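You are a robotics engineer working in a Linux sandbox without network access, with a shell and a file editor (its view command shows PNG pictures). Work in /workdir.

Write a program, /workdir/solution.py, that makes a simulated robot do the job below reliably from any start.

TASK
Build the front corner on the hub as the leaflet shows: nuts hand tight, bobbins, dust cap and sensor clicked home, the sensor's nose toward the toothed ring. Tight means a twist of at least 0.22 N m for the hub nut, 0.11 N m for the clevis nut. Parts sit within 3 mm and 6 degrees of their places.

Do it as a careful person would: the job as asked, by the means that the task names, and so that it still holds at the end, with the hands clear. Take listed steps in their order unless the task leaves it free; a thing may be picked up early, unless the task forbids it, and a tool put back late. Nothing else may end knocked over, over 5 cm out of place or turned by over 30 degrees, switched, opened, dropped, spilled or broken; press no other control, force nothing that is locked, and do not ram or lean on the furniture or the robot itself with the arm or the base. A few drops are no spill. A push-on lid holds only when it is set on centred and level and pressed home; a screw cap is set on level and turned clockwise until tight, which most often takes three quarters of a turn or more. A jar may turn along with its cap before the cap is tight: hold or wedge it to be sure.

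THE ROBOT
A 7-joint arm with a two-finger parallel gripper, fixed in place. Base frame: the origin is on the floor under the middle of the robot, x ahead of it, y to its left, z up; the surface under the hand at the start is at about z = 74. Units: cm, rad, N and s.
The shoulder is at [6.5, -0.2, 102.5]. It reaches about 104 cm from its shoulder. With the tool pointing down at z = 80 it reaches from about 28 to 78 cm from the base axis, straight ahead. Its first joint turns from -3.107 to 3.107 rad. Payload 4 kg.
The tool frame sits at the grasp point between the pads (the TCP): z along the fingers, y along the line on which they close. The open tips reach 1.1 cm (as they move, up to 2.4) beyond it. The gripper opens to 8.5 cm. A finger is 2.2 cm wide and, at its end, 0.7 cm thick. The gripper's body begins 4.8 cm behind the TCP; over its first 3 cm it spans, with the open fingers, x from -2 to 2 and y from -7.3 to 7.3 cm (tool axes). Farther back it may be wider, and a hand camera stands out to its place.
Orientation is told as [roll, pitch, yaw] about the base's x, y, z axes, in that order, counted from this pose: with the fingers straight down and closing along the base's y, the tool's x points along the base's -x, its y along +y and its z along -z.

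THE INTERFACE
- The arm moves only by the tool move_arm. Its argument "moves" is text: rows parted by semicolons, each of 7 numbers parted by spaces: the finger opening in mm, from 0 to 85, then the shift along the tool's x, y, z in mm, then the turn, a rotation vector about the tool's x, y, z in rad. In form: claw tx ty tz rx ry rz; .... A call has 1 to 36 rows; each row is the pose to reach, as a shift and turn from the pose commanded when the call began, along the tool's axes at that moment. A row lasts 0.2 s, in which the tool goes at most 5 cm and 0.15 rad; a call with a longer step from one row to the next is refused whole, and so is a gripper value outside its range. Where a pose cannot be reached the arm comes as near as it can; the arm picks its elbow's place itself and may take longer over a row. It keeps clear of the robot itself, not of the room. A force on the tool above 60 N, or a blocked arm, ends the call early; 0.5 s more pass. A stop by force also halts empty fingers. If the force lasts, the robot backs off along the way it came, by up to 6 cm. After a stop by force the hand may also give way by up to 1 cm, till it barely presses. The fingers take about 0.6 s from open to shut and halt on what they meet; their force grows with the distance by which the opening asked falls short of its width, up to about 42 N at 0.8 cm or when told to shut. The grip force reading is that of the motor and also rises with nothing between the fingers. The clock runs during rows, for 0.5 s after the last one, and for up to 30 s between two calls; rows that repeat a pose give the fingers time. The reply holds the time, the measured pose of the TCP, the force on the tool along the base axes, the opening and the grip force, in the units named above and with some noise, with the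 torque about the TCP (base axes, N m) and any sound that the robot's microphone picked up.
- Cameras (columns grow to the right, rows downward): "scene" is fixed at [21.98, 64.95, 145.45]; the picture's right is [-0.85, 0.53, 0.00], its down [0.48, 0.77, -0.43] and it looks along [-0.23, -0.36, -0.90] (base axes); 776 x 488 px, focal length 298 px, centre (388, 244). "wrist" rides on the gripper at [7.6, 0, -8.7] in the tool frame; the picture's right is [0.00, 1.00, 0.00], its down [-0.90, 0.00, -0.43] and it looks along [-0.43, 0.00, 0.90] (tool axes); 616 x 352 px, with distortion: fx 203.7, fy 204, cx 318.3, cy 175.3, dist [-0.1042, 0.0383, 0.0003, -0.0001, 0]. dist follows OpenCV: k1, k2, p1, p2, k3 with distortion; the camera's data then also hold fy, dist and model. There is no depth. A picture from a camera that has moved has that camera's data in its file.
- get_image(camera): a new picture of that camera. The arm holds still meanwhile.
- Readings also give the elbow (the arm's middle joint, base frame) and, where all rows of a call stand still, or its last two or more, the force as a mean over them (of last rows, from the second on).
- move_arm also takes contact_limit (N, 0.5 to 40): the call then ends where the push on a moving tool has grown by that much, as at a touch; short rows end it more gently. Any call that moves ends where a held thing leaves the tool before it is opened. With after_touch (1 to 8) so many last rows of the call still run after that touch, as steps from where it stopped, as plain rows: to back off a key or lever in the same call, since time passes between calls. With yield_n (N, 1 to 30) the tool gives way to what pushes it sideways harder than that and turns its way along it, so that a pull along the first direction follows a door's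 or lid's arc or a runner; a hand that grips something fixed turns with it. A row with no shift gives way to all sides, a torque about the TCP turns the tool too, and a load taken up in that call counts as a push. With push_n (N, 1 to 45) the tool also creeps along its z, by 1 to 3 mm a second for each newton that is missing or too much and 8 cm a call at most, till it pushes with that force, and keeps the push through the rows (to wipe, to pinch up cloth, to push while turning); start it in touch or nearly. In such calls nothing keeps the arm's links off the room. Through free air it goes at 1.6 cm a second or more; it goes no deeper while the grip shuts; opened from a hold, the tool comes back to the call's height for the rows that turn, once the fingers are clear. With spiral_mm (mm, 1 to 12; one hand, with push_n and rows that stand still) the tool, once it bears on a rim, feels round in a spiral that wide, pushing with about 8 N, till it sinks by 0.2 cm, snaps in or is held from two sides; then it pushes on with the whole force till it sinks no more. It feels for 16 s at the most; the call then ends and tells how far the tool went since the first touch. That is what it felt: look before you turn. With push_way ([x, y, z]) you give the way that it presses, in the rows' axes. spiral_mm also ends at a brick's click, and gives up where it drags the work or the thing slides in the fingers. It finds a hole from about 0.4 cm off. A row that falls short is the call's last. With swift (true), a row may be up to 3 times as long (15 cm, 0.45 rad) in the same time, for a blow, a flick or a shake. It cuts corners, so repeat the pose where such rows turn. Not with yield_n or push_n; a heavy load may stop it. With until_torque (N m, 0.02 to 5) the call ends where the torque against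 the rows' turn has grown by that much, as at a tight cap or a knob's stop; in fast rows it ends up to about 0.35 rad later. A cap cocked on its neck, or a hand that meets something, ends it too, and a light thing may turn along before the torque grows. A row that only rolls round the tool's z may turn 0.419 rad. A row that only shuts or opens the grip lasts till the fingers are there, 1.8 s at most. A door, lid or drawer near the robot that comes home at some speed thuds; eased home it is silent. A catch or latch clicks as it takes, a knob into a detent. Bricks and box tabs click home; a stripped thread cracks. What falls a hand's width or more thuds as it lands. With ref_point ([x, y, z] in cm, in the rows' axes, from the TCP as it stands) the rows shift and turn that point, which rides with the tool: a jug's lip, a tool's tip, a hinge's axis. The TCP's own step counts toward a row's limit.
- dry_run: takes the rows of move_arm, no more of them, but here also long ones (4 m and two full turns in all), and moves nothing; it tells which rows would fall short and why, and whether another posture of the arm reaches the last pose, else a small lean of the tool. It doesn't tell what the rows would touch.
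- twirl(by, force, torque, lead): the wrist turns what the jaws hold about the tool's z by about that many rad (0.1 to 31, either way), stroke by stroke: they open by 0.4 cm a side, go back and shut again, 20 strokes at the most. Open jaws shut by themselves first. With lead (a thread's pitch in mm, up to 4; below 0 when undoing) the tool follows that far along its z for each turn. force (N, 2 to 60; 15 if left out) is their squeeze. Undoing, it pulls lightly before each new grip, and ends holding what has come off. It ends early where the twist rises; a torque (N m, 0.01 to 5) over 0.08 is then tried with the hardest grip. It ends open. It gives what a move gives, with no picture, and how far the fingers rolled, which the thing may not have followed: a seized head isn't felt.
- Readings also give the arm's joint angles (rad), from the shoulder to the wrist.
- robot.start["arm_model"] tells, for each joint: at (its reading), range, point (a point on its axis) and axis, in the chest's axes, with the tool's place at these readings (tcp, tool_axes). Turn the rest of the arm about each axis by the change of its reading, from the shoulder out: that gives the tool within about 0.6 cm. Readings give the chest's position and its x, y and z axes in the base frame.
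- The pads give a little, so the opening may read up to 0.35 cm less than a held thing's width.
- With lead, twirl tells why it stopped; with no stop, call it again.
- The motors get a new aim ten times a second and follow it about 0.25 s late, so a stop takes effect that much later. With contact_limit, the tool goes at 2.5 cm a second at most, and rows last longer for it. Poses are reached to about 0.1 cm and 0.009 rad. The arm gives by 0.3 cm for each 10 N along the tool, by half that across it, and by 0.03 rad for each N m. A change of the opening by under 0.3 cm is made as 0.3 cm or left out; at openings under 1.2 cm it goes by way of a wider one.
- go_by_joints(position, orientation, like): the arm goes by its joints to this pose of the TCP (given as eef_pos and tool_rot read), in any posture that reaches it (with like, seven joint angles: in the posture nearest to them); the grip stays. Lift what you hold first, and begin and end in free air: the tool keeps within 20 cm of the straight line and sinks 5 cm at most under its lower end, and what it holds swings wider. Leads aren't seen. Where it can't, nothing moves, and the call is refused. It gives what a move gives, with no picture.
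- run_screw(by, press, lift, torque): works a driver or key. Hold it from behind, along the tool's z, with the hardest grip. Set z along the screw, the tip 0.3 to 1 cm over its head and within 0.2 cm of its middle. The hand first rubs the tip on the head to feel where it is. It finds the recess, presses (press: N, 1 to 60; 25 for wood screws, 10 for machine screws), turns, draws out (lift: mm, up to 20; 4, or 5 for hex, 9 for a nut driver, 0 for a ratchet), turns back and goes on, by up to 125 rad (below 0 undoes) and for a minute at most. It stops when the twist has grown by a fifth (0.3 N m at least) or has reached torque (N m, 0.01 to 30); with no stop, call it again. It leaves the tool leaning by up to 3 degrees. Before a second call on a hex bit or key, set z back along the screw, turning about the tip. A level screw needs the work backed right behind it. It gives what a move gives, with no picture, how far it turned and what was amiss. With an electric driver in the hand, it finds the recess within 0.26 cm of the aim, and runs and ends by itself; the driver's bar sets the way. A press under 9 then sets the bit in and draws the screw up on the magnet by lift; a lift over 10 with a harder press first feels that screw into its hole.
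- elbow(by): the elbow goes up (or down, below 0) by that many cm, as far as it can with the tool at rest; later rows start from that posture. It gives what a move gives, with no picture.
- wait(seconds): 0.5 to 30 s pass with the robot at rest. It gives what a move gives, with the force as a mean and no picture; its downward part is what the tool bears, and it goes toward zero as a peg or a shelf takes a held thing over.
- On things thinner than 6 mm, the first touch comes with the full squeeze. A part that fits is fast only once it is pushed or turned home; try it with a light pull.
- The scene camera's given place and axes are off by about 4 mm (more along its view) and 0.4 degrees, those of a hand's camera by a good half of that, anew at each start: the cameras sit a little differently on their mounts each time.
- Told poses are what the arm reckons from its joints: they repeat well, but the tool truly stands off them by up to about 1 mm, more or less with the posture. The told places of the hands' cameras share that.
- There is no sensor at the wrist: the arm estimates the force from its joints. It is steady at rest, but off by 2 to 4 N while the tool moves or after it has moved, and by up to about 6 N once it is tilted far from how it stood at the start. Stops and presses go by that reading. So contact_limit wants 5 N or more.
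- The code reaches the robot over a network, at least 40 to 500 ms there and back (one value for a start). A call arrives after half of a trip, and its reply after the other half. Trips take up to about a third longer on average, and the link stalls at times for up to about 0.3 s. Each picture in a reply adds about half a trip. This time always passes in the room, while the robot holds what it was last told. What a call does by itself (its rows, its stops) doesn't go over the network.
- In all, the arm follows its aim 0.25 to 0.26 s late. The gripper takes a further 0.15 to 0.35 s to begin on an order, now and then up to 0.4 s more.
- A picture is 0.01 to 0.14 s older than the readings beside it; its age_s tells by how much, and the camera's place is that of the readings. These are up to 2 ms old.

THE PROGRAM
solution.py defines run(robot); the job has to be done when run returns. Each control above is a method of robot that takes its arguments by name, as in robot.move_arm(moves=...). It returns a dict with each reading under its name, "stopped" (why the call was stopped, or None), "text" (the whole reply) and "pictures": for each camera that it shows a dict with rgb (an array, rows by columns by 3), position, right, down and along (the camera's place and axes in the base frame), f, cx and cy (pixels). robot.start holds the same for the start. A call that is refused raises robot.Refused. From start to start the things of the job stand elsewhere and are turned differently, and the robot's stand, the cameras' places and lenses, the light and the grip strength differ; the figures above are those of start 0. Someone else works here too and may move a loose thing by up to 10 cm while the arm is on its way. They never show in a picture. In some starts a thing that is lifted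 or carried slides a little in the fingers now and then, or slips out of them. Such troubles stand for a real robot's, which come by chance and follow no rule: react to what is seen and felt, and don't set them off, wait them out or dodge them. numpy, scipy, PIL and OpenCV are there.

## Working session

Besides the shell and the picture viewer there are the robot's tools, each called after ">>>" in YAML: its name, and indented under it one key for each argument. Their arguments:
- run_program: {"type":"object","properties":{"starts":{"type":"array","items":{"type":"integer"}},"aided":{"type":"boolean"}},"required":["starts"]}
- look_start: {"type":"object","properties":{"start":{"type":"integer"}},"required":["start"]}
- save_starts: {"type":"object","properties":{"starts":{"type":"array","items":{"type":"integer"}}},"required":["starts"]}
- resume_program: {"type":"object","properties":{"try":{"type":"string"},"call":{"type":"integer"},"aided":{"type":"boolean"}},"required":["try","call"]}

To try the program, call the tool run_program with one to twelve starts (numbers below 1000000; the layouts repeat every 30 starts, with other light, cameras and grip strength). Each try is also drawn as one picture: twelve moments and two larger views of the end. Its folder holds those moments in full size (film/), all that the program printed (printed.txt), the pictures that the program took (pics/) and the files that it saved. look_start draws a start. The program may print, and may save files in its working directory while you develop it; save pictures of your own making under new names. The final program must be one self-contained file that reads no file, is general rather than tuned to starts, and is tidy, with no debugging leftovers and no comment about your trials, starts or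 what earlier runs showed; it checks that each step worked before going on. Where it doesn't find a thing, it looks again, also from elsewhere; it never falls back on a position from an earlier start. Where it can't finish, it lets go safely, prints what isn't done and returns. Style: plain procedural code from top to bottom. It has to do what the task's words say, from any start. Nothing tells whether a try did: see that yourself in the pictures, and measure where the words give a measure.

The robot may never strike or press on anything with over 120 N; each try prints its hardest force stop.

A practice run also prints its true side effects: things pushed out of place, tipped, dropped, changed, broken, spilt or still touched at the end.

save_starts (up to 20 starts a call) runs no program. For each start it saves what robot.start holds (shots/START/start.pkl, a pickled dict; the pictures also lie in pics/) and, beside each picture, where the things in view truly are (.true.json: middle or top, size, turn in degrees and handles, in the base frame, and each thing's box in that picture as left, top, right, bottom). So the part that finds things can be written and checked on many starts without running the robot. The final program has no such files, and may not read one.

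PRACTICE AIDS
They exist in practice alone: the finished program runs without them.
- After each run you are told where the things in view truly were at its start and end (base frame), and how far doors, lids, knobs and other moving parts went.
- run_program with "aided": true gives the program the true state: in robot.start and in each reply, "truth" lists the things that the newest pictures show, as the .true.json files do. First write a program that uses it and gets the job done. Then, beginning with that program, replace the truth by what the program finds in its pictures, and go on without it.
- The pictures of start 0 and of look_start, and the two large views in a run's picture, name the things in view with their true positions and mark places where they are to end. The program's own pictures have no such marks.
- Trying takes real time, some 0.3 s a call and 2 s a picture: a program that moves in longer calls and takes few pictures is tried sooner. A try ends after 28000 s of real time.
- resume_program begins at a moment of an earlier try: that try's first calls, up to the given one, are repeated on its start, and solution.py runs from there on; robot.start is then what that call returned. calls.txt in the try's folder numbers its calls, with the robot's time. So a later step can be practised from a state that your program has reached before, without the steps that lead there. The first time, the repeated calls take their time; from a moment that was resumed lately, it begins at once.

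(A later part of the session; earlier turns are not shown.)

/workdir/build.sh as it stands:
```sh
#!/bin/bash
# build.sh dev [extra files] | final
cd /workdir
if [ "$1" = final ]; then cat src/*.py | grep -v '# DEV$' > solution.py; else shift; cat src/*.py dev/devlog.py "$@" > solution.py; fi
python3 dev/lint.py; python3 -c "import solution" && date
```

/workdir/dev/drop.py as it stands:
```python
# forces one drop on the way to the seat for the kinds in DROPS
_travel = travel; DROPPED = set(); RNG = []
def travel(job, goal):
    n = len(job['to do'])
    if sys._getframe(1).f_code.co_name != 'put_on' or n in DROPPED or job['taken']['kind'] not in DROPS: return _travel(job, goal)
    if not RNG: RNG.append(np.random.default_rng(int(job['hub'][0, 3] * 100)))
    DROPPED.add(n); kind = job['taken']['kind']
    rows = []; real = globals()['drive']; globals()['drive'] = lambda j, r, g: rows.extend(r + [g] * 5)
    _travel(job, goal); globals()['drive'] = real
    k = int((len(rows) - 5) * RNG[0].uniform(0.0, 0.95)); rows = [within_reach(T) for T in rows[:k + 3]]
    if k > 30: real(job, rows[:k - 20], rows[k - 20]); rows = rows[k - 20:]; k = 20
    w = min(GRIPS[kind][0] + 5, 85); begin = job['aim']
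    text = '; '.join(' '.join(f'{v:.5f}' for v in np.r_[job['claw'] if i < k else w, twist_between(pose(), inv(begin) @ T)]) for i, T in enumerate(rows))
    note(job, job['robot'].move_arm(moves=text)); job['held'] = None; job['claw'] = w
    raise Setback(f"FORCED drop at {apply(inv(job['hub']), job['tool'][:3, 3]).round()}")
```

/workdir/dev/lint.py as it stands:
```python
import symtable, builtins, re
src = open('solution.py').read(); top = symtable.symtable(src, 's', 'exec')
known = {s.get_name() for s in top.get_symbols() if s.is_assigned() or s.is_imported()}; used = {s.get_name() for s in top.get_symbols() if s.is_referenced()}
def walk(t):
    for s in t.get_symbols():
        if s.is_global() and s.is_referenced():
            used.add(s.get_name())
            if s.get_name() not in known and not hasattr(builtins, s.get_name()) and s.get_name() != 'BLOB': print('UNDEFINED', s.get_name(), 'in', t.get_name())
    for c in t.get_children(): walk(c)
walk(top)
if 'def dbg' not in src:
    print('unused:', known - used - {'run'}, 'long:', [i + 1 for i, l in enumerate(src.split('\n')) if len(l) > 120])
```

```bash
cd /workdir && cat src/70_pick.py dev/devlog.py R G P
```

```text
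# ---------------------------------------------------------------- taking a part

# The width between the pads, the height of the fingertips over the part's underside, and the
# directions, in the part's frame, in which the camera's side of the hand may point.
ANY_WAY, ON_FLATS, LENGTHWISE = range(0, 360, 15), range(30, 360, 60), (0, 180)
GRIPS = {
    'brake disc': (34.5, -4, ON_FLATS),
    'upright': (71.3, 17, [way + aside for way in LENGTHWISE for aside in (0, -15, 15, -30, 30)]),
    'bobbin': (19, 11.5, ANY_WAY),
    'shim': (66, -3, LENGTHWISE),
    'spacer': (38.7, 2, ANY_WAY),
    'hub nut': (41, 2, ON_FLATS),
    'dust cap': (32, 2, ANY_WAY),
    'clevis': (66, 2, LENGTHWISE),
    'seal ring': (50, 2.5, ANY_WAY),
    'toothed ring': (56, 2, ANY_WAY),
    'bearing': (55, 2, ANY_WAY),
    'sensor': (15.8, 16, LENGTHWISE),
    'clevis nut': (13.8, 2, ON_FLATS),
}
DISC_BAND = 72.75
SEAL_SQUEEZED = 43.0
SHALLOW = 1.0  # where the tips cannot pass a thin part's underside, they go this low and then bear on its support
IMPOSSIBLE = 100.0


def room(things, points, under):
    """How far these points stay from the bodies, up to 12 mm. Points so far under an overhang are clear of it."""
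    least = 12.0
    for model, T in things:
        if norm(points[:, :2] - T[:2, 3]).min() < 1.5 * model['reach'] + 12:
            x, y, z = apply(inv(T), points).T
            for shape, bottom, top, _ in model['layers']:
                least = np.min(shape(x, y)[(bottom - under < z) & (z < top + 0.5)], initial=least)
    return least


def awkwardness(tool, opening, things, slanting=False):
    """The cost of a pose of the hand that comes straight down, or slanting along its fingers."""
    points = np.vstack([hand_points(opening) - back * UP for back in range(0, 60 if slanting else 1, 6)])
    cramped = 12 - room(things, apply(tool, points), 3 if slanting else np.inf)
    return (wrist_turn(tool) ** 2 / 3 + 6 * lean_of(tool) + cramped ** 2 / 12
            + IMPOSSIBLE * (not reachable(tool) or cramped > 14.5))


def seatings(job, step, held):
    """The tool poses that would put a part, held like this, on its seat."""
    repeats = KINDS[step['kind']][1] or 24
    return [job[step['base']] @ step['seat'] @ flat(yaw=2 * PI * k / repeats) @ inv(held) for k in range(repeats)]


def plan_seating(job, step, held):
    """The least awkward tool pose that seats a held part, and how awkward it is."""
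    best, opening = (np.inf, None), GRIPS[step['kind']][0] + 4
    rim = MODELS[step['kind']]['points'][::8] * (1.3, 1.3, 1)
    for tool in sorted(seatings(job, step, held), key=lambda tool: abs(wrist_turn(tool))):
        if wrist_turn(tool) ** 2 / 3 < best[0]:
            cost = awkwardness(shifted(tool, (step['short'] + 5) * UP), opening, job['fixtures'])
            hover = shifted(tool, (step['entry'] + 3) * UP)
            cost += 10 * hidden(apply(hover @ held, rim), (hover @ CAMERA_ON_TOOL)[:3, 3], job['fixtures'][:1]).mean()
            best = min(best, (cost, tool), key=lambda plan: plan[0])
    return best


def grips_on(kind, T, tips, most_tilt):
    """The tool poses that grip a standing part: upright where the arm reaches, else tilted about the closing line."""
    width, _, ways = GRIPS[kind]
    for yaw in np.radians(ways):
        for aside in (-DISC_BAND, DISC_BAND) if kind == 'brake disc' else (0,):
            for tilt in np.arange(0, most_tilt, 0.03):
                corner = tips + 11 * np.sin(tilt) * np.sign(tips)
                tool = T @ flat(yaw=yaw) @ hand_at((5 * np.tan(tilt), aside, corner), 0, tilt) @ flat(z=-tip_reach(width))
                if reachable(tool) and (kind == 'brake disc' or stretch(tool) < ARM_SPAN - 9):
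                    yield tool
                    break


def failures_at(job, tool):
    """How often a grip like this one has been tried in this step."""
    return sum(norm(twist_between(tool, tried) * (1, 1, 1, 30, 30, 30)) < 9 for tried in job['grips tried'])


def plan_grip(job, part, step):
    """The tool pose and the opening for taking a part so that it can also be seated, or None."""
    kind, things, plans = part['kind'], obstacles(job), []
    width, deep, _ = GRIPS[kind]
    heavy = kind == 'brake disc'  # it levers itself out of tilted fingers
    for tips in {deep, max(deep, SHALLOW)}:
        if standing(part['pose']) and part['pose'][2, 3] + tips > job['bench'] - 1:
            for tool in grips_on(kind, part['pose'], tips, 0.2 if heavy else 0.8):
                cost = (norm((tool - job['tool'])[:2, 3]) / 100 + abs(wrap(yaw_of(tool) - yaw_of(job['tool']))) / 2
                        + 20 * (tips > deep) + 400 * heavy * lean_of(inv(tool) @ part['pose'])
                        + 12 * failures_at(job, tool))
                for play in (16, 8):
                    opening = min(width + play, 85)
                    plans.append((awkwardness(tool, opening, things) + cost + 16 / play, tool, opening))
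    best = np.inf, None
    for cost, tool, opening in sorted(plans, key=lambda plan: plan[0]):
        if cost < min(best[0], IMPOSSIBLE * (1 + heavy)):
            cost += min(plan_seating(job, step, inv(tool) @ part['pose'])[0], IMPOSSIBLE / 2)
            best = min(best, (cost, (tool, opening)), key=lambda plan: plan[0])
    dbg('    plan', kind, round(best[0], 1), 'lean', best[1] and round(lean_of(best[1][0]), 2))  # DEV
    return best[1]


def look_closely(job, part):
    """Measures a listed part anew from the present pose."""
    view = look(job)
    found = sightings(part['kind'], view, part['pose'][:3, 3], 110, job['fixtures'] + loose_bodies(job), 0.3)
    dbg('    close', part['kind'], [(round(s, 2), twist_between(part['pose'], T).round(2)) for s, T in found[:2]])  # DEV
    if not found or found[0][0] < 0.45:
        raise Setback(f"the {part['kind']} is not where it was seen")
    part['pose'] = min((T for score, T in found if score > 0.6 * found[0][0]), key=lambda T: norm((T - part['pose'])[:2, 3]))
    view['fits'].append((part['kind'], part['pose']))  # DEV


def close_on(job, part, tool, width, excess):
    """Shuts the fingers on a part. job['held'] is then its pose in the tool's frame."""
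    job['grips tried'].append(tool)
    dbg('    miss', twist_between(tool, job['tool']) * [1, 1, 1, 1e3, 1e3, 1e3])  # DEV
    if (inv(tool) @ job['tool'])[2, 3] < -3:
        raise Setback(f"the fingers met something on their way to the {part['kind']}")
    set_claw(job, SEAL_SQUEEZED if part['kind'] == 'seal ring' and width > SEAL_SQUEEZED else 0)
    if not (job['claw'] or width) - 5 < job['opening'] < width + excess:
        raise Setback(f"the fingers did not close well on the {part['kind']}")
    job['held'], job['taken'] = inv(tool) @ part['pose'], part
    job['held'][[0, 2], 3] = (inv(job['tool']) @ part['pose'])[[0, 2], 3]


def take(job, part, step):
    """Grips a part the way it is to be fitted. Tells whether there is such a grip."""
    (width, deep, _), plan = GRIPS[part['kind']], plan_grip(job, part, step)
    for _ in range(4):
        if plan:
            tool, job['claw'] = plan
            travel(job, shifted(tool, 55 * UP))
            if part['listed']:
                look_closely(job, part)
                plan = plan_grip(job, part, step)
        if not plan:
            return False
        if norm((plan[0] - tool)[:3, 3]) < 10 and abs(wrap(yaw_of(plan[0]) - yaw_of(tool))) < 0.6:
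            break
    (tool, job['claw']), axis = plan, part['pose'][:3, 2]
    move(job, shifted(tool, 50 * UP), shifted(tool, 35 * axis))
    move(job, shifted(tool, 22 * axis), step=10)
    shallow = deep < 0 < apply(inv(part['pose']) @ tool, tip_reach(width) * UP)[2]
    lower(job, (job['tool'] - tool)[:3, 3] @ axis + 3 * shallow, 8, -axis)
    close_on(job, part, tool, width, 3)
    return True


def held_pose(job, kind, view):
    """How the part lies in the fingers now, or None; it may have slid or turned between the pads."""
    model, held = MODELS[kind], job['held']
    if job['claw'] == SEAL_SQUEEZED:
        shape, *rest = model['layers'][0]
        model = body(30, (lambda x, y: shape(x / 1.02, y * GRIPS[kind][0] / job['opening']), *rest))
        held = held @ flat(yaw=np.arctan2(-held[1, 0], held[1, 1]))
    own = [dict(view, camera=inv(view['tool']) @ view['camera'])]
    loosely, closely = (4, 0.5, 2, 0.02, 0.15, 0.2), (2, 0.4, 0.3, 0.005, 0.008, 0.1)
    seen, agreement = fit(model, held, own, loosely)
    if agreement < 0.85:
        slides = [pose((x, 0, 15), (0, turn, 0)) @ flat(z=-15) for x in (-12, -6, 0, 6, 12) for turn in (-0.3, 0, 0.3)]
        guesses = [slide @ held for slide in slides] + [held @ flat(yaw=turn) for turn in (-0.2, 0.2)]
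        seen, agreement = max((fit(model, guess, own, loosely) for guess in guesses), key=lambda result: result[1])
    change = twist_between(held, seen)
    dbg('    held', kind, round(agreement, 2), change * [1, 1, 1, 1e3, 1e3, 1e3], seen[:3, 3])  # DEV
    view['fits'].append((kind, view['tool'] @ seen)); view['held'] = held  # DEV
    if agreement < 0.6 or job['opening'] < 4:
        return None
    unslid, support = fit(model, nudged(held, change * (0, 0, 0, 0, 0, 1)), own, closely, 2.5)
    dbg('      closely', round(support, 2), twist_between(held, unslid) * [1, 1, 1, 1e3, 1e3, 1e3])  # DEV
    return unslid if support > agreement - 0.08 and norm((unslid - held)[:3, 3]) < 1.2 else seen


def let_go(job, kind):
    """Opens the fingers a little and draws them up past the part."""
    set_claw(job, max(GRIPS[kind][0], job['opening'] - 1) + (4.5 if kind == 'brake disc' else 8))
    away = (job['aim'] - job['aim'] @ job['held'])[:3, 3] * (1, 1, 0) * 0.03 * (kind == 'brake disc')
    job['held'] = None
    move(job, shifted(job['aim'], away + 5 * UP), shifted(job['aim'], away + 28 * UP), step=10)


# ---------------------------------------------------------------- setting a part to rights

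def any_grips(kind, T):
    """Tool poses that take hold of a part however it lies, each with the width between the pads."""
    height, (across, tips, ways) = MODELS[kind]['height'], GRIPS[kind]
    waist, head = apply(T, ((tips + height) / 2 + 1.5) * UP), np.arctan2(T[1, 2], T[0, 2])
    if lean_of(T) < 0.55:
        holds = [(waist, yaw_of(T) + yaw, across) for yaw in np.radians(ways[::1 + len(ways) // 24])]
    else:
        holds = [(waist, head + turn, across) for turn in (0, PI)]
        holds += [(middle_of(kind, T), head + turn, height) for turn in (-PI / 2, PI / 2)]
    for middle, yaw, width in holds:
        for tilt in (-0.45, 0, 0.3, 0.6, 0.9, 1.15):
            ends = hand_at(middle, yaw, tilt) @ flat(z=6)
            spare = ends[2, 3] - 11 * abs(np.sin(tilt)) - foot_of(kind, T)
            for gap in (0.7, 3):
                yield shifted(ends, max(gap - spare, 0) * UP) @ flat(z=-tip_reach(width)), width


def righting(kind, held):
    """The tilt of the hand that best stands up a part held like this, and the quarter turns then still to go."""
    if abs(held[1, 2]) > 0.7:
        return 0.0, 1
    slant = np.arctan2(held[0, 2], -held[2, 2])
    turns = next(turns for turns in (0, -1, 1, 2) if -0.6 < wrap(slant + turns * PI / 2) < 1.35)
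    return np.clip(wrap(slant + turns * PI / 2), -0.5, 1.25), abs(turns)


def retrieve(job, part):
    """Takes a part that has fallen over or lies in a tight spot."""
    kind, things, plans = part['kind'], obstacles(job), []
    for T in [part['pose']] + [turned_over(kind, part['pose'])] * (kind not in CLICKING and not standing(part['pose'])):
        for tool, width in any_grips(kind, T):
            depth = middle_of(kind, T)[2] - apply(tool, tip_reach(width) * UP)[2]
            cost = 12 * (righting(kind, inv(tool) @ T)[1] + failures_at(job, tool) + 2 * (abs(wrist_turn(tool)) > 2)) - depth
            plans += [(awkwardness(tool, width + play, things, True) + cost + 16 / play, tool, width, play)
                      for play in (16, 8) if reachable(tool) and reachable(tool @ flat(z=-60)) and width + play <= 85]
    if not plans or kind == 'brake disc':
        raise Setback(f'the {kind} is out of reach')
    _, tool, width, play = min(plans, key=lambda plan: plan[0])
    dbg('NOTE retrieve', round(_, 1), 'tilt', round(np.arcsin(tool[2, 0]), 2), 'wrist', round(wrist_turn(tool), 2), 'width', width)  # DEV
    job['claw'] = width + play
    travel(job, tool @ flat(z=-60))
    move(job, tool @ flat(z=-25), step=12)
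    lower(job, 25, 8, tool[:3, 2])
    close_on(job, part, tool, width, 8)
    move(job, shifted(tool, 3 * UP), shifted(tool @ flat(z=-60), 3 * UP), step=15)


def free_place(job, kind):
    """The tool pose that has the held part on the bare bench, well within reach and as upright as can be."""
    things, held = obstacles(job), job['held']
    tilt = righting(kind, held)[0]
    sideways = 1.4 * (held[2, 2] > -0.7 and abs(held[1, 2]) < 0.7)  # the hand tilts most freely across the arm
    height = -min(foot_of(kind, hand_at((0, 0, 0), 0, tilt) @ held),
                  apply(hand_at((0, 0, 0), 0, tilt), hand_points(job['opening']))[:, 2].min())
    places = [apply(job['hub'], (along, outward, height)) for along in range(-400, 560, 25)
              for outward in range(-170, 121, 25)]
    tools = [hand_at(at, bearing_of(at) + turn, tilt) for at in places for turn in np.arange(-1.75, 1.8, 0.35)]
    tools.sort(key=lambda T: abs(norm(T[:2, 3] - SHOULDER[:2]) - 490) / 50 + 3 * (abs(wrist_turn(T)) - sideways) ** 2)
    for margin in (35, 20, 8):
        for tool in tools:
            rim = apply(tool @ held, MODELS[kind]['hull'])
            if (apply(inv(job['hub']), rim)[:, 1].min() > -205 and reachable(tool) and not covered(things, rim, margin).any()
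                    and room(things, apply(tool, hand_points(min(job['opening'] + 20, 85))), np.inf) > margin / 4):
                return tool
    return job['taken']['pose'] @ inv(held)


def lay_down(job, kind):
    """Puts the held part down, to be taken anew: the disc where it came from, any other on the bench."""
    back = kind == 'brake disc'
    tool = job['taken']['pose'] @ inv(job['held']) if back else free_place(job, kind)
    travel(job, shifted(tool, 45 * UP))
    held = held_pose(job, kind, look(job)) if standing(tool @ job['held']) else None
    if held is not None:
        tool, job['held'] = tool @ job['held'] @ inv(held), held
    place = tool @ job['held']
    dbg('NOTE lay', 'tilt', round(np.arcsin(tool[2, 0]), 2), 'wrist', round(wrist_turn(tool), 2), apply(inv(job['hub']), place[:3, 3]).round(), place[2, 2].round(2))  # DEV
    move(job, shifted(tool, 16 * UP), step=10)
    lower(job, 17.5)
    let_go(job, kind)
    if held is not None and lean_of(place) < 0.15:
        place = flat(*place[:2, 3], place[2, 3] if back else job['bench'], yaw_of(place))
        job['loose'].insert(0, dict(kind=kind, pose=place, listed=True))


import pickle, sys, os, time, base64
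np.set_printoptions(suppress=True, linewidth=220, precision=2, legacy='1.25')
T0 = time.time(); KEPT = []; LOG = open('log.txt', 'w'); CALLS = [0]; STATES = {}
def dbg(*a): print(*a, file=LOG, flush=True)
def where():
    f = sys._getframe(2); names = []
    while f and f.f_code.co_name != 'run' and len(names) < 6:
        names.append(f.f_code.co_name); f = f.f_back
    return '<'.join([n for n in names if n not in ('note', 'send', 'look')][:2])
def log(job, r):
    known = ('clock', 'eef_pos', 'tool_rot', 'wrist_force', 'ft_torque', 'width', 'grip_force', 'joint', 'elbow:', 'chest', 'mean force')
    extra = ' | '.join(l for l in r['text'].split('\n') if not l.startswith(known))
    extra = extra.replace("the force on the tool changed by as much as was asked; the commanded pose now lies on the row's line, as far along as the tool got", 'touch')
    H = inv(job['hub']) if 'hub' in job else pose()
    f = lambda v, n=1: ','.join(f'{x:.{n}f}' for x in v)
    dbg(f"  #{CALLS[0]} t={r['clock']:.0f} {where()} p={f(apply(H, job['tool'][:3, 3]))} w={wrist_turn(job['tool']):.2f} F={f(H[:3, :3] @ r['wrist_force'])} M={f(H[:3, :3] @ r['ft_torque'], 2)} o={r['width'] * 10:.1f} g={r['grip_force']:.0f} q={f(r['joint angles'][2:])} {extra}")
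    CALLS[0] += 1
def keep(job, view):
    dbg(f"  #{CALLS[0]} picture {len(KEPT)} {where()}"); CALLS[0] += 1
    view['tag'] = where(); view['fits'] = []; KEPT.append(view)
    if len(KEPT) > 14: KEPT[-15] = packed(KEPT[-15])
def packed(v):
    return v if v['image'].ndim < 3 else {k: (cv2.imencode('.png', x.astype(np.uint8))[1] if k in ('image', 'clear') else x) for k, x in v.items() if k != 'tints'}
def dump(job=None):
    out = [packed(v) for v in KEPT]
    pickle.dump(out, open('views.pkl', 'wb')); pickle.dump(STATES, open('states.pkl', 'wb'))
def named():
    return dict(MODELS, hub=HUB, leaflet=LEAFLET, **{'rest ' + k: m for k, m in RESTS.items()})
def snap(job, name, **extra):
    ids = {id(m): k for k, m in named().items()}
    s = {k: v for k, v in job.items() if k not in ('robot', 'reply')}
    for k in ('fixtures', 'rests'): s[k] = [(ids[id(m)], T) for m, T in s[k]]
    s.update(extra); s['calls'] = CALLS[0]
    STATES[name] = pickle.dumps(s); dbg(f'== {name}: resume at call {CALLS[0] - 1} real {time.time() - T0:.0f}')
    return int(name.split()[0]) >= globals().get('STOP', 99)
def restore(robot, blob):
    job = pickle.loads(base64.b64decode(blob)); job['robot'] = robot; aim = job['aim']; CALLS[0] = job['calls'] - 1
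    for k in ('fixtures', 'rests'): job[k] = [(named()[n], T) for n, T in job[k]]
    note(job, robot.start)
    for p in job['loose']: p['listed'] = True
    if norm((aim - job['tool'])[:3, 3]) < 1: job['aim'] = aim
    return job
_prepare = prepare
def prepare(job):
    if 'BLOB' not in globals(): return _prepare(job)
    job.update(restore(job['robot'], BLOB)); job['to do'] = STEPS[len(STEPS) - len(job['to do']):]
_run = run
def run(robot):
    try: _run(robot)
    except Setback as e:
        import traceback; dbg(traceback.format_exc()); print('SETBACK', e)
    finally: dump()
#!/bin/bash
# R run : one line per step for each try of that run
python3 - "$@" <<'P'
import sys,glob,re
for d in sorted(glob.glob(f'runs/{sys.argv[1]}*')):
    print('#####',d); out=[]; t=''
    for l in open(d+'/log.txt'):
        l=l.rstrip()
        if m:=re.match(r'  #(\d+) t=(\d+)',l): t=m[1]
        nums=lambda s:[float(x) for x in re.search(r'\[(.*?)\]',s)[1].split()]
        if l.startswith('== '): out.append('\n'+l[3:].split(':')[0]+':')
        elif m:=re.match(r'    close .*?\[\((\d\.\d+)',l): out.append('c'+m[1]) if float(m[1])<.6 else 0
        elif l.startswith('    held'):
            c=nums(l); a=float(re.search(r' (\d\.\d+) \[',l)[1])
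            out.append(f'H{a}[{c[0]:.1f} {c[2]:.1f} {c[4]:.0f} {c[5]:.0f}]' if a<.85 or max(map(abs,c[:3]))>1.2 or max(map(abs,c[3:]))>50 else 'h')
        elif l.startswith('      closely') and out[-1][0]=='H': out.append(f'({l.split()[1]} {nums(l)[0]:.1f})')
        elif l.startswith('    left'): out.append('L'+l.split()[1])
        elif l.startswith('    top at'): out.append('T'+l.split()[2])
        elif l.startswith('RES'):
            c=nums(l); a=re.search(r' (\d\.\d+) \[',l)[1]; m=re.search(r'lean (\S+) yaw (\S+)',l); a+=('c'+l.split()[-1])*('colour' in l and float(l.split()[-1])<.7)
            out.append(f'={a}({c[0]:.1f} {c[1]:.1f} {c[2]:.1f})'+(f' lean{m[1]}' if float(m[1])>.025 else '')+(f' yaw{m[2]}' if 'sensor' in l or 'disc' in l else ''))
        elif l.startswith(('SETBACK','DOUBT','NOTE')): out.append(f'#{t} '+re.sub(r' +',' ',l.replace('NOTE ','').replace('SETBACK','!!').replace('. ',' ')))
        elif 'heard' in l: out.append(re.search(r'heard: ([^|]*)',l)[1].strip())
        if l.startswith('  #') and 'left the tool' not in l and 'stopped' in l and 'touch' not in l and 'torque asked' not in l: out.append(f'#{t} <'+l[l.index('stopped'):][:70]+'>')
    print(' '.join(out).strip()); print(t,[l for l in open(d+'/log.txt') if l.startswith('== ')][-1].split('call')[1].strip())
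P
#!/bin/bash
# G run_start firstcall lastcall [width]
awk -v a=$2 -v b=$3 '{ if (match($0,/^  #[0-9]+/)) t=substr($0,4,RLENGTH-3)+0; if (t>=a && t<=b && $0 !~ /picture/) print }' runs/$1/log.txt | sed 's/  */ /g; s/the commanded pose is now the measured one//' | cut -c1-${4:-190}
#!/bin/bash
# P run_start a b : picture numbers between calls
grep picture runs/$1/log.txt | awk -v a=$2 -v b=$3 '{n=substr($1,2)+0; if (n>=a && n<=b) printf "%s=%s:%s ", $1, $3, substr($4,1,8)} END {print ""}'
```

```bash
cd /workdir && sed -i 's/def travel(job, goal, step=42.0)/def travel(job, goal)/; s/_travel(job, goal, step)/_travel(job, goal)/g' dev/drop.py && bash build.sh dev; ls runs | tail -5
```

```text
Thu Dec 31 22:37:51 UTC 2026
038_start5
039_start12
039_start29
039_start6
039_start7
```

>>> run_program:
  starts: [38,40,41,54]

```text
start 38: the program ran to its end; ended at 1375 s after 460 calls; force stops 0; side effects: none; picture: runs/040_start38/film.png
truly, at the start (base frame, cm): floating brake disc middle [25.0, 72.5, 75.8], turned -37.0 degrees; seal ring middle [15.7, 50.4, 74.4], turned -38.0 degrees; wheel bearing middle [27.9, 38.5, 74.6], turned -179.0 degrees; bearing spacer middle [54.9, 35.6, 74.7], turned 114.0 degrees; front upright middle [82.9, 38.7, 76.9], turned -13.0 degrees; wheel bearing middle [50.6, 59.4, 74.6], turned -31.0 degrees; toothed speed ring middle [39.2, 27.4, 74.5], turned 48.0 degrees; camber shim middle [61.5, 18.1, 75.3], turned 25.0 degrees; ball joint clevis middle [70.7, 28.6, 74.6], turned 157.0 degrees; drive bobbin middle [4.1, 63.1, 75.4], turned -56.0 degrees; drive bobbin middle [6.4, 59.6, 75.4], turned -56.0 degrees; drive bobbin middle [8.7, 56.1, 75.4], turned -56.0 degrees; drive bobbin middle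 [7.6, 65.4, 75.4], turned -56.0 degrees; drive bobbin middle [9.9, 61.9, 75.4], turned -56.0 degrees; drive bobbin middle [12.2, 58.4, 75.4], turned -56.0 degrees; hub nut middle [43.9, 21.1, 74.6], turned 133.0 degrees
truly, at the end (base frame, cm): floating brake disc middle [41.0, 48.1, 78.4], turned -105.0 degrees; front upright middle [42.0, 47.3, 83.2], turned -45.0 degrees; wheel bearing middle [41.0, 48.1, 83.5], turned -23.0 degrees; toothed speed ring middle [41.0, 48.1, 84.7], turned 58.0 degrees; camber shim middle [35.5, 53.9, 83.8], turned 136.0 degrees; ball joint clevis middle [34.3, 55.0, 84.6], turned -45.0 degrees; drive bobbin middle [46.4, 46.6, 78.7], turned -108.0 degrees; drive bobbin middle [42.5, 42.7, 78.7], turned -71.0 degrees; drive bobbin middle [39.6, 53.5, 78.7], turned -71.0 degrees; drive bobbin middle [45.0, 52.1, 78.7], turned -41.0 degrees; drive bobbin middle [35.6, 49.5, 78.7], turned -102.0 degrees; drive bobbin middle [37.0, 44.1, 78.7], turned -42.0 degrees; hub nut middle [41.0, 48.1, 85.9], turned 136.0 degrees; dust cap middle [41.0, 48.1, 87.2], turned 18.0 degrees; speed sensor middle [44.0, 45.2, 84.3], turned -46.0 degrees; clevis nut middle [33.9, 52.4, 85.7], turned 3.0 degrees
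Setback: the seal ring does not sit on its seat.
Setback: the seal ring slipped out of the fingers.
Setback: the clevis nut does not sit on its seat.
All parts are fitted.

start 40: the program ran to its end; ended at 1562 s after 615 calls; force stops 0; side effects: none; picture: runs/040_start40/film.png
truly, at the start (base frame, cm): floating brake disc middle [26.3, 72.8, 75.8], turned -55.0 degrees; seal ring middle [21.6, 53.2, 74.4], turned -80.0 degrees; wheel bearing middle [37.4, 60.4, 74.6], turned -110.0 degrees; bearing spacer middle [52.5, 20.6, 74.7], turned -16.0 degrees; front upright middle [75.6, 37.7, 76.9], turned 127.0 degrees; wheel bearing middle [48.3, 69.2, 74.6], turned 115.0 degrees; toothed speed ring middle [46.3, 29.2, 74.5], turned -72.0 degrees; camber shim middle [71.5, 13.7, 75.3], turned 43.0 degrees; ball joint clevis middle [59.6, 14.9, 74.6], turned 108.0 degrees; hub nut middle [65.5, 24.9, 74.6], turned -14.0 degrees; dust cap middle [58.8, 27.6, 74.7], turned 21.0 degrees; speed sensor middle [63.5, 33.7, 76.3], turned -43.0 degrees; clevis nut middle [76.1, 9.4, 74.5], turned -14.0 degrees; clevis nut middle [65.7, 6.0, 74.5], turned 65.0 degrees; sensor rest middle [63.7, 33.4, 74.8], turned -43.0 degrees
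truly, at the end (base frame, cm): floating brake disc middle [48.1, 48.1, 78.4], turned 15.0 degrees; wheel bearing middle [48.1, 48.1, 83.5], turned -170.0 degrees; front upright middle [49.0, 47.2, 83.1], turned -45.0 degrees; toothed speed ring middle [48.1, 48.1, 84.7], turned -78.0 degrees; ball joint clevis middle [41.3, 54.9, 84.6], turned -45.0 degrees; drive bobbin middle [46.6, 53.5, 78.7], turned -57.0 degrees; drive bobbin middle [44.1, 44.1, 78.7], turned -72.0 degrees; drive bobbin middle [49.5, 42.7, 78.7], turned -26.0 degrees; drive bobbin middle [52.0, 52.1, 78.7], turned -41.0 degrees; drive bobbin middle [53.5, 46.6, 78.7], turned -116.0 degrees; drive bobbin middle [42.7, 49.5, 78.7], turned -56.0 degrees; hub nut middle [48.1, 48.1, 85.9], turned 16.0 degrees; dust cap middle [48.1, 48.1, 87.2], turned 20.0 degrees; speed sensor middle [51.1, 45.2, 84.3], turned -45.0 degrees; clevis nut middle [40.9, 52.2, 85.7], turned 3.0 degrees; clevis nut middle [44.0, 55.4, 85.7], turned 122.0 degrees
Setback: the upright cannot be fitted the way it is held.
Setback: the dust cap does not sit on its seat.
Setback: the dust cap does not sit on its seat.
Setback: the dust cap does not sit on its seat.
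Setback: the dust cap does not sit on its seat.
Setback: the dust cap does not sit on its seat.
Setback: the dust cap does not sit on its seat.
Setback: the sensor does not sit on its seat.
Setback: the sensor does not sit on its seat.
Setback: the clevis nut does not sit on its seat.
All parts are fitted.

start 41: the program ran to its end; ended at 1201 s after 405 calls; force stops 0; side effects: none; picture: runs/040_start41/film.png
truly, at the start (base frame, cm): floating brake disc middle [31.7, 71.3, 75.8], turned -56.0 degrees; seal ring middle [25.4, 53.1, 74.4], turned -30.0 degrees; wheel bearing middle [42.5, 57.7, 74.6], turned 73.0 degrees; bearing spacer middle [33.9, 44.9, 74.7], turned -77.0 degrees; front upright middle [86.0, 30.8, 76.9], turned -124.0 degrees; wheel bearing middle [37.7, 35.5, 74.6], turned -57.0 degrees; toothed speed ring middle [46.5, 27.2, 74.5], turned -5.0 degrees; camber shim middle [74.3, 15.1, 75.3], turned 32.0 degrees; ball joint clevis middle [63.8, 7.6, 74.6], turned -45.0 degrees; drive bobbin middle [11.9, 61.9, 75.4], turned -49.0 degrees; drive bobbin middle [14.6, 58.7, 75.4], turned -49.0 degrees; drive bobbin middle [17.4, 55.5, 75.4], turned -49.0 degrees; drive bobbin middle [15.1, 64.6, 75.4], turned -49.0 degrees; drive bobbin middle [17.8, 61.4, 75.4], turned -49.0 degrees; drive bobbin middle [20.6, 58.2, 75.4], turned -49.0 degrees; hub nut middle [50.8, 19.8, 74.6], turned 40.0 degrees
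truly, at the end (base frame, cm): floating brake disc middle [51.6, 44.5, 78.4], turned -105.0 degrees; wheel bearing middle [51.6, 44.6, 83.5], turned 27.0 degrees; front upright middle [52.6, 43.6, 83.1], turned -45.0 degrees; toothed speed ring middle [51.6, 44.5, 84.7], turned -1.0 degrees; ball joint clevis middle [44.9, 51.3, 84.6], turned -45.0 degrees; drive bobbin middle [53.1, 39.1, 78.7], turned -49.0 degrees; drive bobbin middle [55.6, 48.5, 78.7], turned -95.0 degrees; drive bobbin middle [50.2, 50.0, 78.7], turned -4.0 degrees; drive bobbin middle [47.7, 40.6, 78.7], turned -80.0 degrees; drive bobbin middle [57.0, 43.1, 78.7], turned -80.0 degrees; drive bobbin middle [46.2, 46.0, 78.7], turned -65.0 degrees; hub nut middle [51.6, 44.5, 85.9], turned 75.0 degrees; dust cap middle [51.6, 44.5, 87.2], turned -73.0 degrees; speed sensor middle [54.6, 41.6, 84.3], turned -45.0 degrees; clevis nut middle [47.5, 51.7, 85.7], turned -56.0 degrees; clevis nut middle [44.4, 48.6, 85.7], turned -177.0 degrees
Setback: the sensor does not sit on its seat.
All parts are fitted.

start 54: the program ran to its end; ended at 1268 s after 409 calls; force stops 0; side effects: none; picture: runs/040_start54/film.png
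truly, at the start (base frame, cm): floating brake disc middle [20.8, 73.2, 75.8], turned -47.0 degrees; seal ring middle [24.5, 54.1, 74.4], turned -53.0 degrees; wheel bearing middle [38.6, 66.4, 74.6], turned -78.0 degrees; bearing spacer middle [52.1, 55.8, 74.7], turned -99.0 degrees; front upright middle [78.0, 35.2, 76.9], turned -5.0 degrees; wheel bearing middle [30.3, 59.6, 74.6], turned 122.0 degrees; toothed speed ring middle [43.1, 24.9, 74.5], turned 136.0 degrees; camber shim middle [70.6, 20.5, 75.3], turned 40.0 degrees; ball joint clevis middle [75.9, 11.8, 74.6], turned 12.0 degrees; drive bobbin middle [3.9, 62.5, 75.4], turned -52.0 degrees; drive bobbin middle [6.5, 59.2, 75.4], turned -52.0 degrees; drive bobbin middle [9.1, 55.9, 75.4], turned -52.0 degrees; drive bobbin middle [7.2, 65.1, 75.4], turned -52.0 degrees; drive bobbin middle [9.8, 61.8, 75.4], turned -52.0 degrees; drive bobbin middle [12.4, 58.5, 75.4], turned -52.0 degrees; hub nut middle [50.7, 21.2, 74.6], turned -12.0 degrees
truly, at the end (base frame, cm): floating brake disc middle [41.0, 48.1, 78.4], turned 15.0 degrees; front upright middle [41.9, 47.2, 83.1], turned -45.0 degrees; wheel bearing middle [41.0, 48.1, 83.5], turned 93.0 degrees; toothed speed ring middle [41.0, 48.0, 84.7], turned 132.0 degrees; ball joint clevis middle [34.3, 55.0, 84.6], turned -45.0 degrees; drive bobbin middle [37.0, 44.1, 78.7], turned -67.0 degrees; drive bobbin middle [39.6, 53.5, 78.7], turned -67.0 degrees; drive bobbin middle [42.5, 42.7, 78.7], turned -52.0 degrees; drive bobbin middle [46.4, 46.6, 78.7], turned -159.0 degrees; drive bobbin middle [45.0, 52.1, 78.7], turned -38.0 degrees; drive bobbin middle [35.6, 49.5, 78.7], turned -70.0 degrees; hub nut middle [41.0, 48.1, 85.9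], turned 15.0 degrees; dust cap middle [41.0, 48.1, 87.2], turned 4.0 degrees; speed sensor middle [44.0, 45.2, 84.3], turned -45.0 degrees; clevis nut middle [33.8, 52.3, 85.7], turned -60.0 degrees; clevis nut middle [37.0, 55.4, 85.7], turned 63.0 degrees
Setback: the sensor does not sit on its seat.
All parts are fitted.
```

```bash
cd /workdir; rm -rf /tmp/src_040; cp -r src /tmp/src_040; ./R 040
```

```text
##### runs/040_start38
0 brake disc: h h h =0.98(0.6 0.6 -1.3) yaw0.001 
1 bobbin: H0.86[-1.5 2.0 -7 -0] (0.87 -0.3) L0.1 T1.7 snap T0.5 =0.97(0.0 -0.3 -1.0) 
2 bobbin: H0.98[-1.4 1.9 -7 0] (0.99 -0.2) L4.5 L4.4 H0.88[-1.6 1.9 -14 -5] (0.96 -0.2) L0.0 T1.8 snap T0.2 =1.0(-0.2 -0.3 -1.0) 
3 bobbin: H0.9[-1.1 1.5 -22 8] (0.93 0.0) L0.3 T1.9 snap T0.5 =0.99(0.1 0.3 0.6) 
4 bobbin: H0.89[-0.9 2.3 -0 0] (0.92 0.4) L0.0 T1.7 snap T0.3 =0.99(-0.2 -0.1 -1.4) 
5 bobbin: H0.86[-1.6 2.3 6 1] (0.87 -0.3) H0.99[-0.4 1.3 29 5] (0.99 -0.0) L0.2 T1.8 snap T0.2 =1.0(0.2 -0.3 -0.6) 
6 bobbin: H0.95[-1.4 2.4 -3 -0] (0.99 -0.0) L0.3 T1.8 snap T0.5 =0.97(-0.1 0.1 -0.6) 
7 seal ring: h L-2.2 =0.3c0.39(1.2 1.0 5.3) #177 !! the seal ring does not sit on its seat =0.9(0.3 -0.3 56.9) lean0.221 #193 !! the seal ring slipped out of the fingers =0.87c0.4(0.2 -0.1 -0.3) lean0.04 =1.0c0.17(-0.1 -1.2 -3.0) 
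8 bearing: h L-1.7 =1.0(-0.2 0.0 -1.1) 
9 spacer: h L2.5 L0.1 =0.87(0.7 -0.1 1.1) 
10 upright: c0.59 h L-0.3 =1.0(0.5 0.8 -0.8) 
11 bearing: H0.98[-0.6 -0.1 -15 -66] (1.0 -0.5) h h L-1.0 =1.0(-0.4 0.2 -0.2) 
12 toothed ring: h L-0.3 =0.81(0.1 0.2 -0.6) 
13 hub nut: h L-1.0 L3.8 L1.3 L0.34 =0.99(0.2 0.4 0.5) 
14 dust cap: h h L3.0 L-0.5 T1.2 snap T-0.3 =0.99c0.59(-0.1 -0.0 -1.1) 
15 sensor: H0.97[-1.5 0.3 -39 -21] (0.96 -0.4) L-0.5 =0.98(0.7 -0.1 -0.7) yaw-0.002 T1.1 snap T-0.1 =0.96(0.7 0.5 -1.1) yaw0.001 
16 shim: H0.97[-0.1 -1.3 20 10] (0.93 -0.8) H0.93[0.5 -2.0 34 7] (0.83 -0.8) h L0.4 =0.94(-0.7 -0.5 -0.9) 
17 clevis: H0.77[-0.5 0.2 2 0] (0.77 -0.4) H0.82[-0.3 -0.1 2 0] (0.83 -0.3) L-2.0 =0.96(0.4 -0.2 -0.9) 
18 clevis nut: h H1.0[-1.8 1.2 -59 -8] (1.0 -0.3) L0.6 L4.53 L2.87 L1.2 L0.24 =1.0(1.0 1.0 3.4) #417 !! the clevis nut does not sit on its seat =0.79(0.0 -0.1 -0.7) L-0.8 =0.99(-0.4 1.2 0.5) 
19 clevis nut: h H0.9[-1.2 0.9 -52 -6] (0.9 0.1) L0.6 L4.53 L2.87 L1.2 L0.22 =0.96(-0.0 0.9 2.2)
460 435 real 1142
##### runs/040_start40
0 brake disc: h h =0.99(0.6 -0.6 -1.5) yaw0.007 
1 bobbin: H0.88[-1.4 2.1 -0 200] (0.9 -0.0) h h L0.3 T1.7 snap T0.2 =0.96(0.0 -0.2 -0.7) 
2 bobbin: H0.95[-1.6 2.2 -3 0] (0.95 -0.2) L0.4 T1.9 snap T0.5 =0.98(0.1 0.1 -0.1) 
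3 bobbin: h L0.9 T1.9 snap T0.7 =1.0(-0.1 -0.2 -0.3) 
4 bobbin: H0.94[-0.8 1.6 9 -1] (0.96 0.0) L0.4 T1.7 snap T0.5 =0.98(-0.1 0.2 -0.5) 
5 bobbin: H0.86[-0.5 1.0 -5 -199] (0.86 0.3) h h L0.6 T1.8 snap T0.3 =0.89(-0.0 -0.5 -0.6) 
6 bobbin: H1.0[-1.2 1.6 -1 -0] (1.0 -0.1) L0.5 T1.8 snap T0.7 =0.98(0.0 0.0 -0.6) 
7 seal ring: h L-3.0 =1.0c0.12(1.1 -0.1 0.2) lean0.041 
8 bearing: h h L-3.1 =1.0(0.0 -0.3 -3.2) 
9 spacer: h L0.3 =0.9(0.1 0.6 0.4) 
10 upright: h h L15.1 L11.2 h h h h h L16.4 L16.2 L8.2 L8.1 L8.0 H0.97[-1.7 -1.8 -77 47] (0.93 -1.6) #255 !! the upright cannot be fitted the way it is held h #259 lay tilt 0.53 wrist -1.05 [ -46 -166 1.] 1.0 h L-0.1 =0.98(0.2 0.5 -0.6) 
11 bearing: h L12.6 L0.1 =1.0(0.2 -0.2 4.1) lean0.037 
12 toothed ring: h L4.1 L-0.5 =0.79(0.2 -0.1 -1.6) 
13 hub nut: h L-0.6 L3.8 L1.3 L0.34 =0.81(0.2 -0.5 0.7) 
14 dust cap: h L-0.8 T1.1 snap T-0.3 =0.96c0.42(0.1 0.1 -0.7) #350 !! the dust cap does not sit on its seat =0.99(-0.1 -0.2 -0.7) T-0.3 T-0.5 =0.98c0.49(0.4 -0.2 -1.3) #367 !! the dust cap does not sit on its seat =0.99(0.0 -0.2 -0.6) T-0.3 T-0.6 =0.99c0.53(0.1 -0.0 -1.3) #384 !! the dust cap does not sit on its seat =0.96(-0.2 -0.1 -0.9) T-0.1 T-0.4 =0.98c0.52(0.3 -0.5 -1.5) #401 !! the dust cap does not sit on its seat =0.99(0.1 -0.1 -0.7) T-0.2 T-0.4 =0.95c0.43(-0.1 -0.2 -0.6) #418 !! the dust cap does not sit on its seat =1.0(-0.2 -0.2 -0.7) T-0.3 T-0.6 =0.92c0.51(-0.0 -0.3 -0.9) #435 !! the dust cap does not sit on its seat #439 skipped 
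15 sensor: H0.95[-0.4 0.6 -8 248] (0.76 0.0) H0.97[-0.4 -0.1 -33 248] (0.95 0.0) L-0.5 =0.92(-0.2 0.1 0.9) yaw0.255 #454 !! the sensor does not sit on its seat =0.84(-0.3 0.0 1.2) yaw0.29 H0.87[1.1 -4.2 -51 45] (0.7 -0.4) H0.89[-1.0 2.0 1 204] (0.79 0.1) H0.87[-0.0 0.5 19 105] (0.92 -0.0) h H0.88[1.0 -0.2 58 -44] (0.91 -0.0) L2.6 L2.4 =0.99(-1.0 0.1 0.9) yaw0.139 #488 !! the sensor does not sit on its seat =0.91c0.67(-0.9 -0.0 1.6) yaw0.158 H0.96[-1.3 0.8 -34 -5] (0.94 -0.0) L0.2 =0.94(0.7 0.1 0.1) yaw0.003 T1.1 snap T-0.1 =0.91(0.6 0.0 -0.9) yaw0.013 
16 shim: h L-1.4 =0.94(-0.6 0.1 -0.5) 
17 clevis: h L-1.2 =0.97c0.6(0.4 0.1 -0.7) 
18 clevis nut: h L1.0 L4.53 L2.87 L1.2 L0.25 =1.0(0.7 0.1 3.1) #572 !! the clevis nut does not sit on its seat =0.76(-0.6 -1.2 -0.4) L-0.49 =1.0(-0.1 1.2 1.1) 
19 clevis nut: h h L1.0 L4.53 L2.87 L1.2 L0.22 =1.0(0.5 -0.2 2.1)
615 590 real 1341
##### runs/040_start41
0 brake disc: h h h =0.98(0.4 -0.7 -1.7) yaw-0.002 
1 bobbin: h L0.7 T1.4 snap T0.3 =0.89(0.1 -0.0 1.0) 
2 bobbin: H0.96[-0.8 1.4 -11 -1] (0.99 0.1) L1.1 T1.7 snap T0.1 =0.98(0.3 0.0 1.1) 
3 bobbin: h L1.0 T1.6 snap T-0.0 =1.0(-0.0 0.2 0.9) 
4 bobbin: h L1.0 T1.5 snap T0.4 =0.99(0.1 -0.1 0.4) 
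5 bobbin: H0.95[-1.0 1.7 -5 -0] (0.95 0.1) L1.0 T1.5 snap T0.2 =0.97(-0.1 0.3 1.3) 
6 bobbin: H1.0[-0.9 1.2 -0 0] (1.0 -0.1) L0.9 T1.5 snap T0.2 =0.98(0.2 0.4 1.2) 
7 seal ring: H0.94[2.3 0.4 62 -77] (0.75 2.0) H0.88[-0.1 0.1 5 -123] (0.91 -0.1) L-4.4 =0.99c0.33(0.2 -0.6 -0.8) 
8 bearing: h L-0.8 =1.0(-0.1 0.2 -0.6) 
9 spacer: h L0.6 =0.88(0.3 0.3 1.1) lean0.033 
10 upright: H0.94[2.5 0.7 76 -14] (0.71 2.0) h L0.1 =0.99(0.0 0.0 -0.6) 
11 bearing: h L-0.2 =1.0(-0.1 0.2 -0.1) 
12 toothed ring: h L-0.3 =0.82(-0.1 -0.2 -0.5) 
13 hub nut: h h L-0.6 L3.8 L1.3 L0.29 =0.97(0.3 -0.2 0.3) 
14 dust cap: h L3.5 snap L-1.9 T-0.3 T-0.6 =0.97(0.1 0.5 0.1) 
15 sensor: H0.88[-0.0 -1.8 -50 -3] (0.87 -0.2) L0.1 =0.99c0.1(-0.1 -0.6 1.5) yaw-0.04 #308 !! the sensor does not sit on its seat =0.92(0.0 -0.4 1.4) yaw-0.019 =0.95(0.1 -0.3 1.1) yaw-0.008 T1.0 snap T-0.3 =0.99(-0.2 -0.0 -0.3) yaw0.005 
16 shim: h L-1.2 =0.91(-0.1 0.1 -0.4) 
17 clevis: h L-1.7 =0.92(0.3 0.9 -0.1) 
18 clevis nut: h L0.8 L4.53 L2.87 L1.2 L0.22 =0.96(0.7 0.2 0.4) 
19 clevis nut: H0.9[1.3 -1.0 62 3] (0.91 -0.2) L0.8 L4.53 L2.87 L1.2 L0.19 =0.95(0.2 -0.1 0.6)
405 381 real 1007
##### runs/040_start54
0 brake disc: h h =1.0(0.5 -0.8 -1.4) yaw-0.001 
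1 bobbin: H0.86[-1.1 1.6 0 0] (0.86 -0.1) L1.0 T2.0 snap T0.5 =0.9(0.0 -0.2 1.1) 
2 bobbin: H1.0[-1.1 1.7 -8 -3] (1.0 -0.0) L0.8 T1.7 snap T0.3 =1.0(0.2 0.0 0.9) 
3 bobbin: h L0.7 T1.8 snap T0.3 =0.97(-0.1 0.1 0.8) 
4 bobbin: h L0.7 T1.9 snap T0.6 =1.0(0.3 0.2 1.0) 
5 bobbin: H0.88[-1.1 1.4 -12 -1] (0.84 -0.0) L0.4 T1.6 snap T0.1 =0.87(0.1 0.5 2.8) 
6 bobbin: H0.96[-0.8 1.3 -9 0] (0.96 0.1) L0.6 T1.9 snap T0.6 =0.97(-0.3 0.4 0.3) 
7 seal ring: h L-3.6 =1.0c0.41(0.3 -0.1 1.9) 
8 bearing: h L-3.2 =1.0(0.2 -0.0 -0.3) 
9 spacer: h L0.8 =0.87(0.5 0.2 0.5) lean0.032 
10 upright: h L-0.0 =0.99(0.7 0.2 0.1) 
11 bearing: h L-0.2 =1.0(-0.2 0.1 0.3) 
12 toothed ring: h L0.2 =0.9(0.5 -0.1 0.1) 
13 hub nut: h L-0.3 L3.8 L1.3 L0.29 =0.84(0.2 -0.3 0.6) 
14 dust cap: h L-0.7 T1.3 snap T-0.4 =0.98c0.67(-0.1 0.0 -0.8) 
15 sensor: h L-0.1 =0.94c0.42(0.1 0.3 1.2) yaw-0.019 #302 !! the sensor does not sit on its seat =0.89c0.68(0.3 0.4 1.7) yaw0.016 =1.0(0.2 -0.8 0.2) yaw-0.003 T1.4 snap T0.0 =0.97(-0.3 -0.7 -0.1) yaw0.002 
16 shim: h h L-1.6 =0.94(-0.4 -0.5 -0.4) 
17 clevis: h h L-1.1 =0.96(0.2 0.5 -0.1) 
18 clevis nut: h L0.6 L4.53 L2.87 L1.2 L0.22 =0.99(0.6 -0.7 1.4) 
19 clevis nut: h H0.94[-0.2 -0.2 -6 -52] (0.92 -0.3) h L0.7 L4.53 L2.87 L1.2 L0.22 =1.0(0.4 0.4 0.9)
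409 381 real 1064
```

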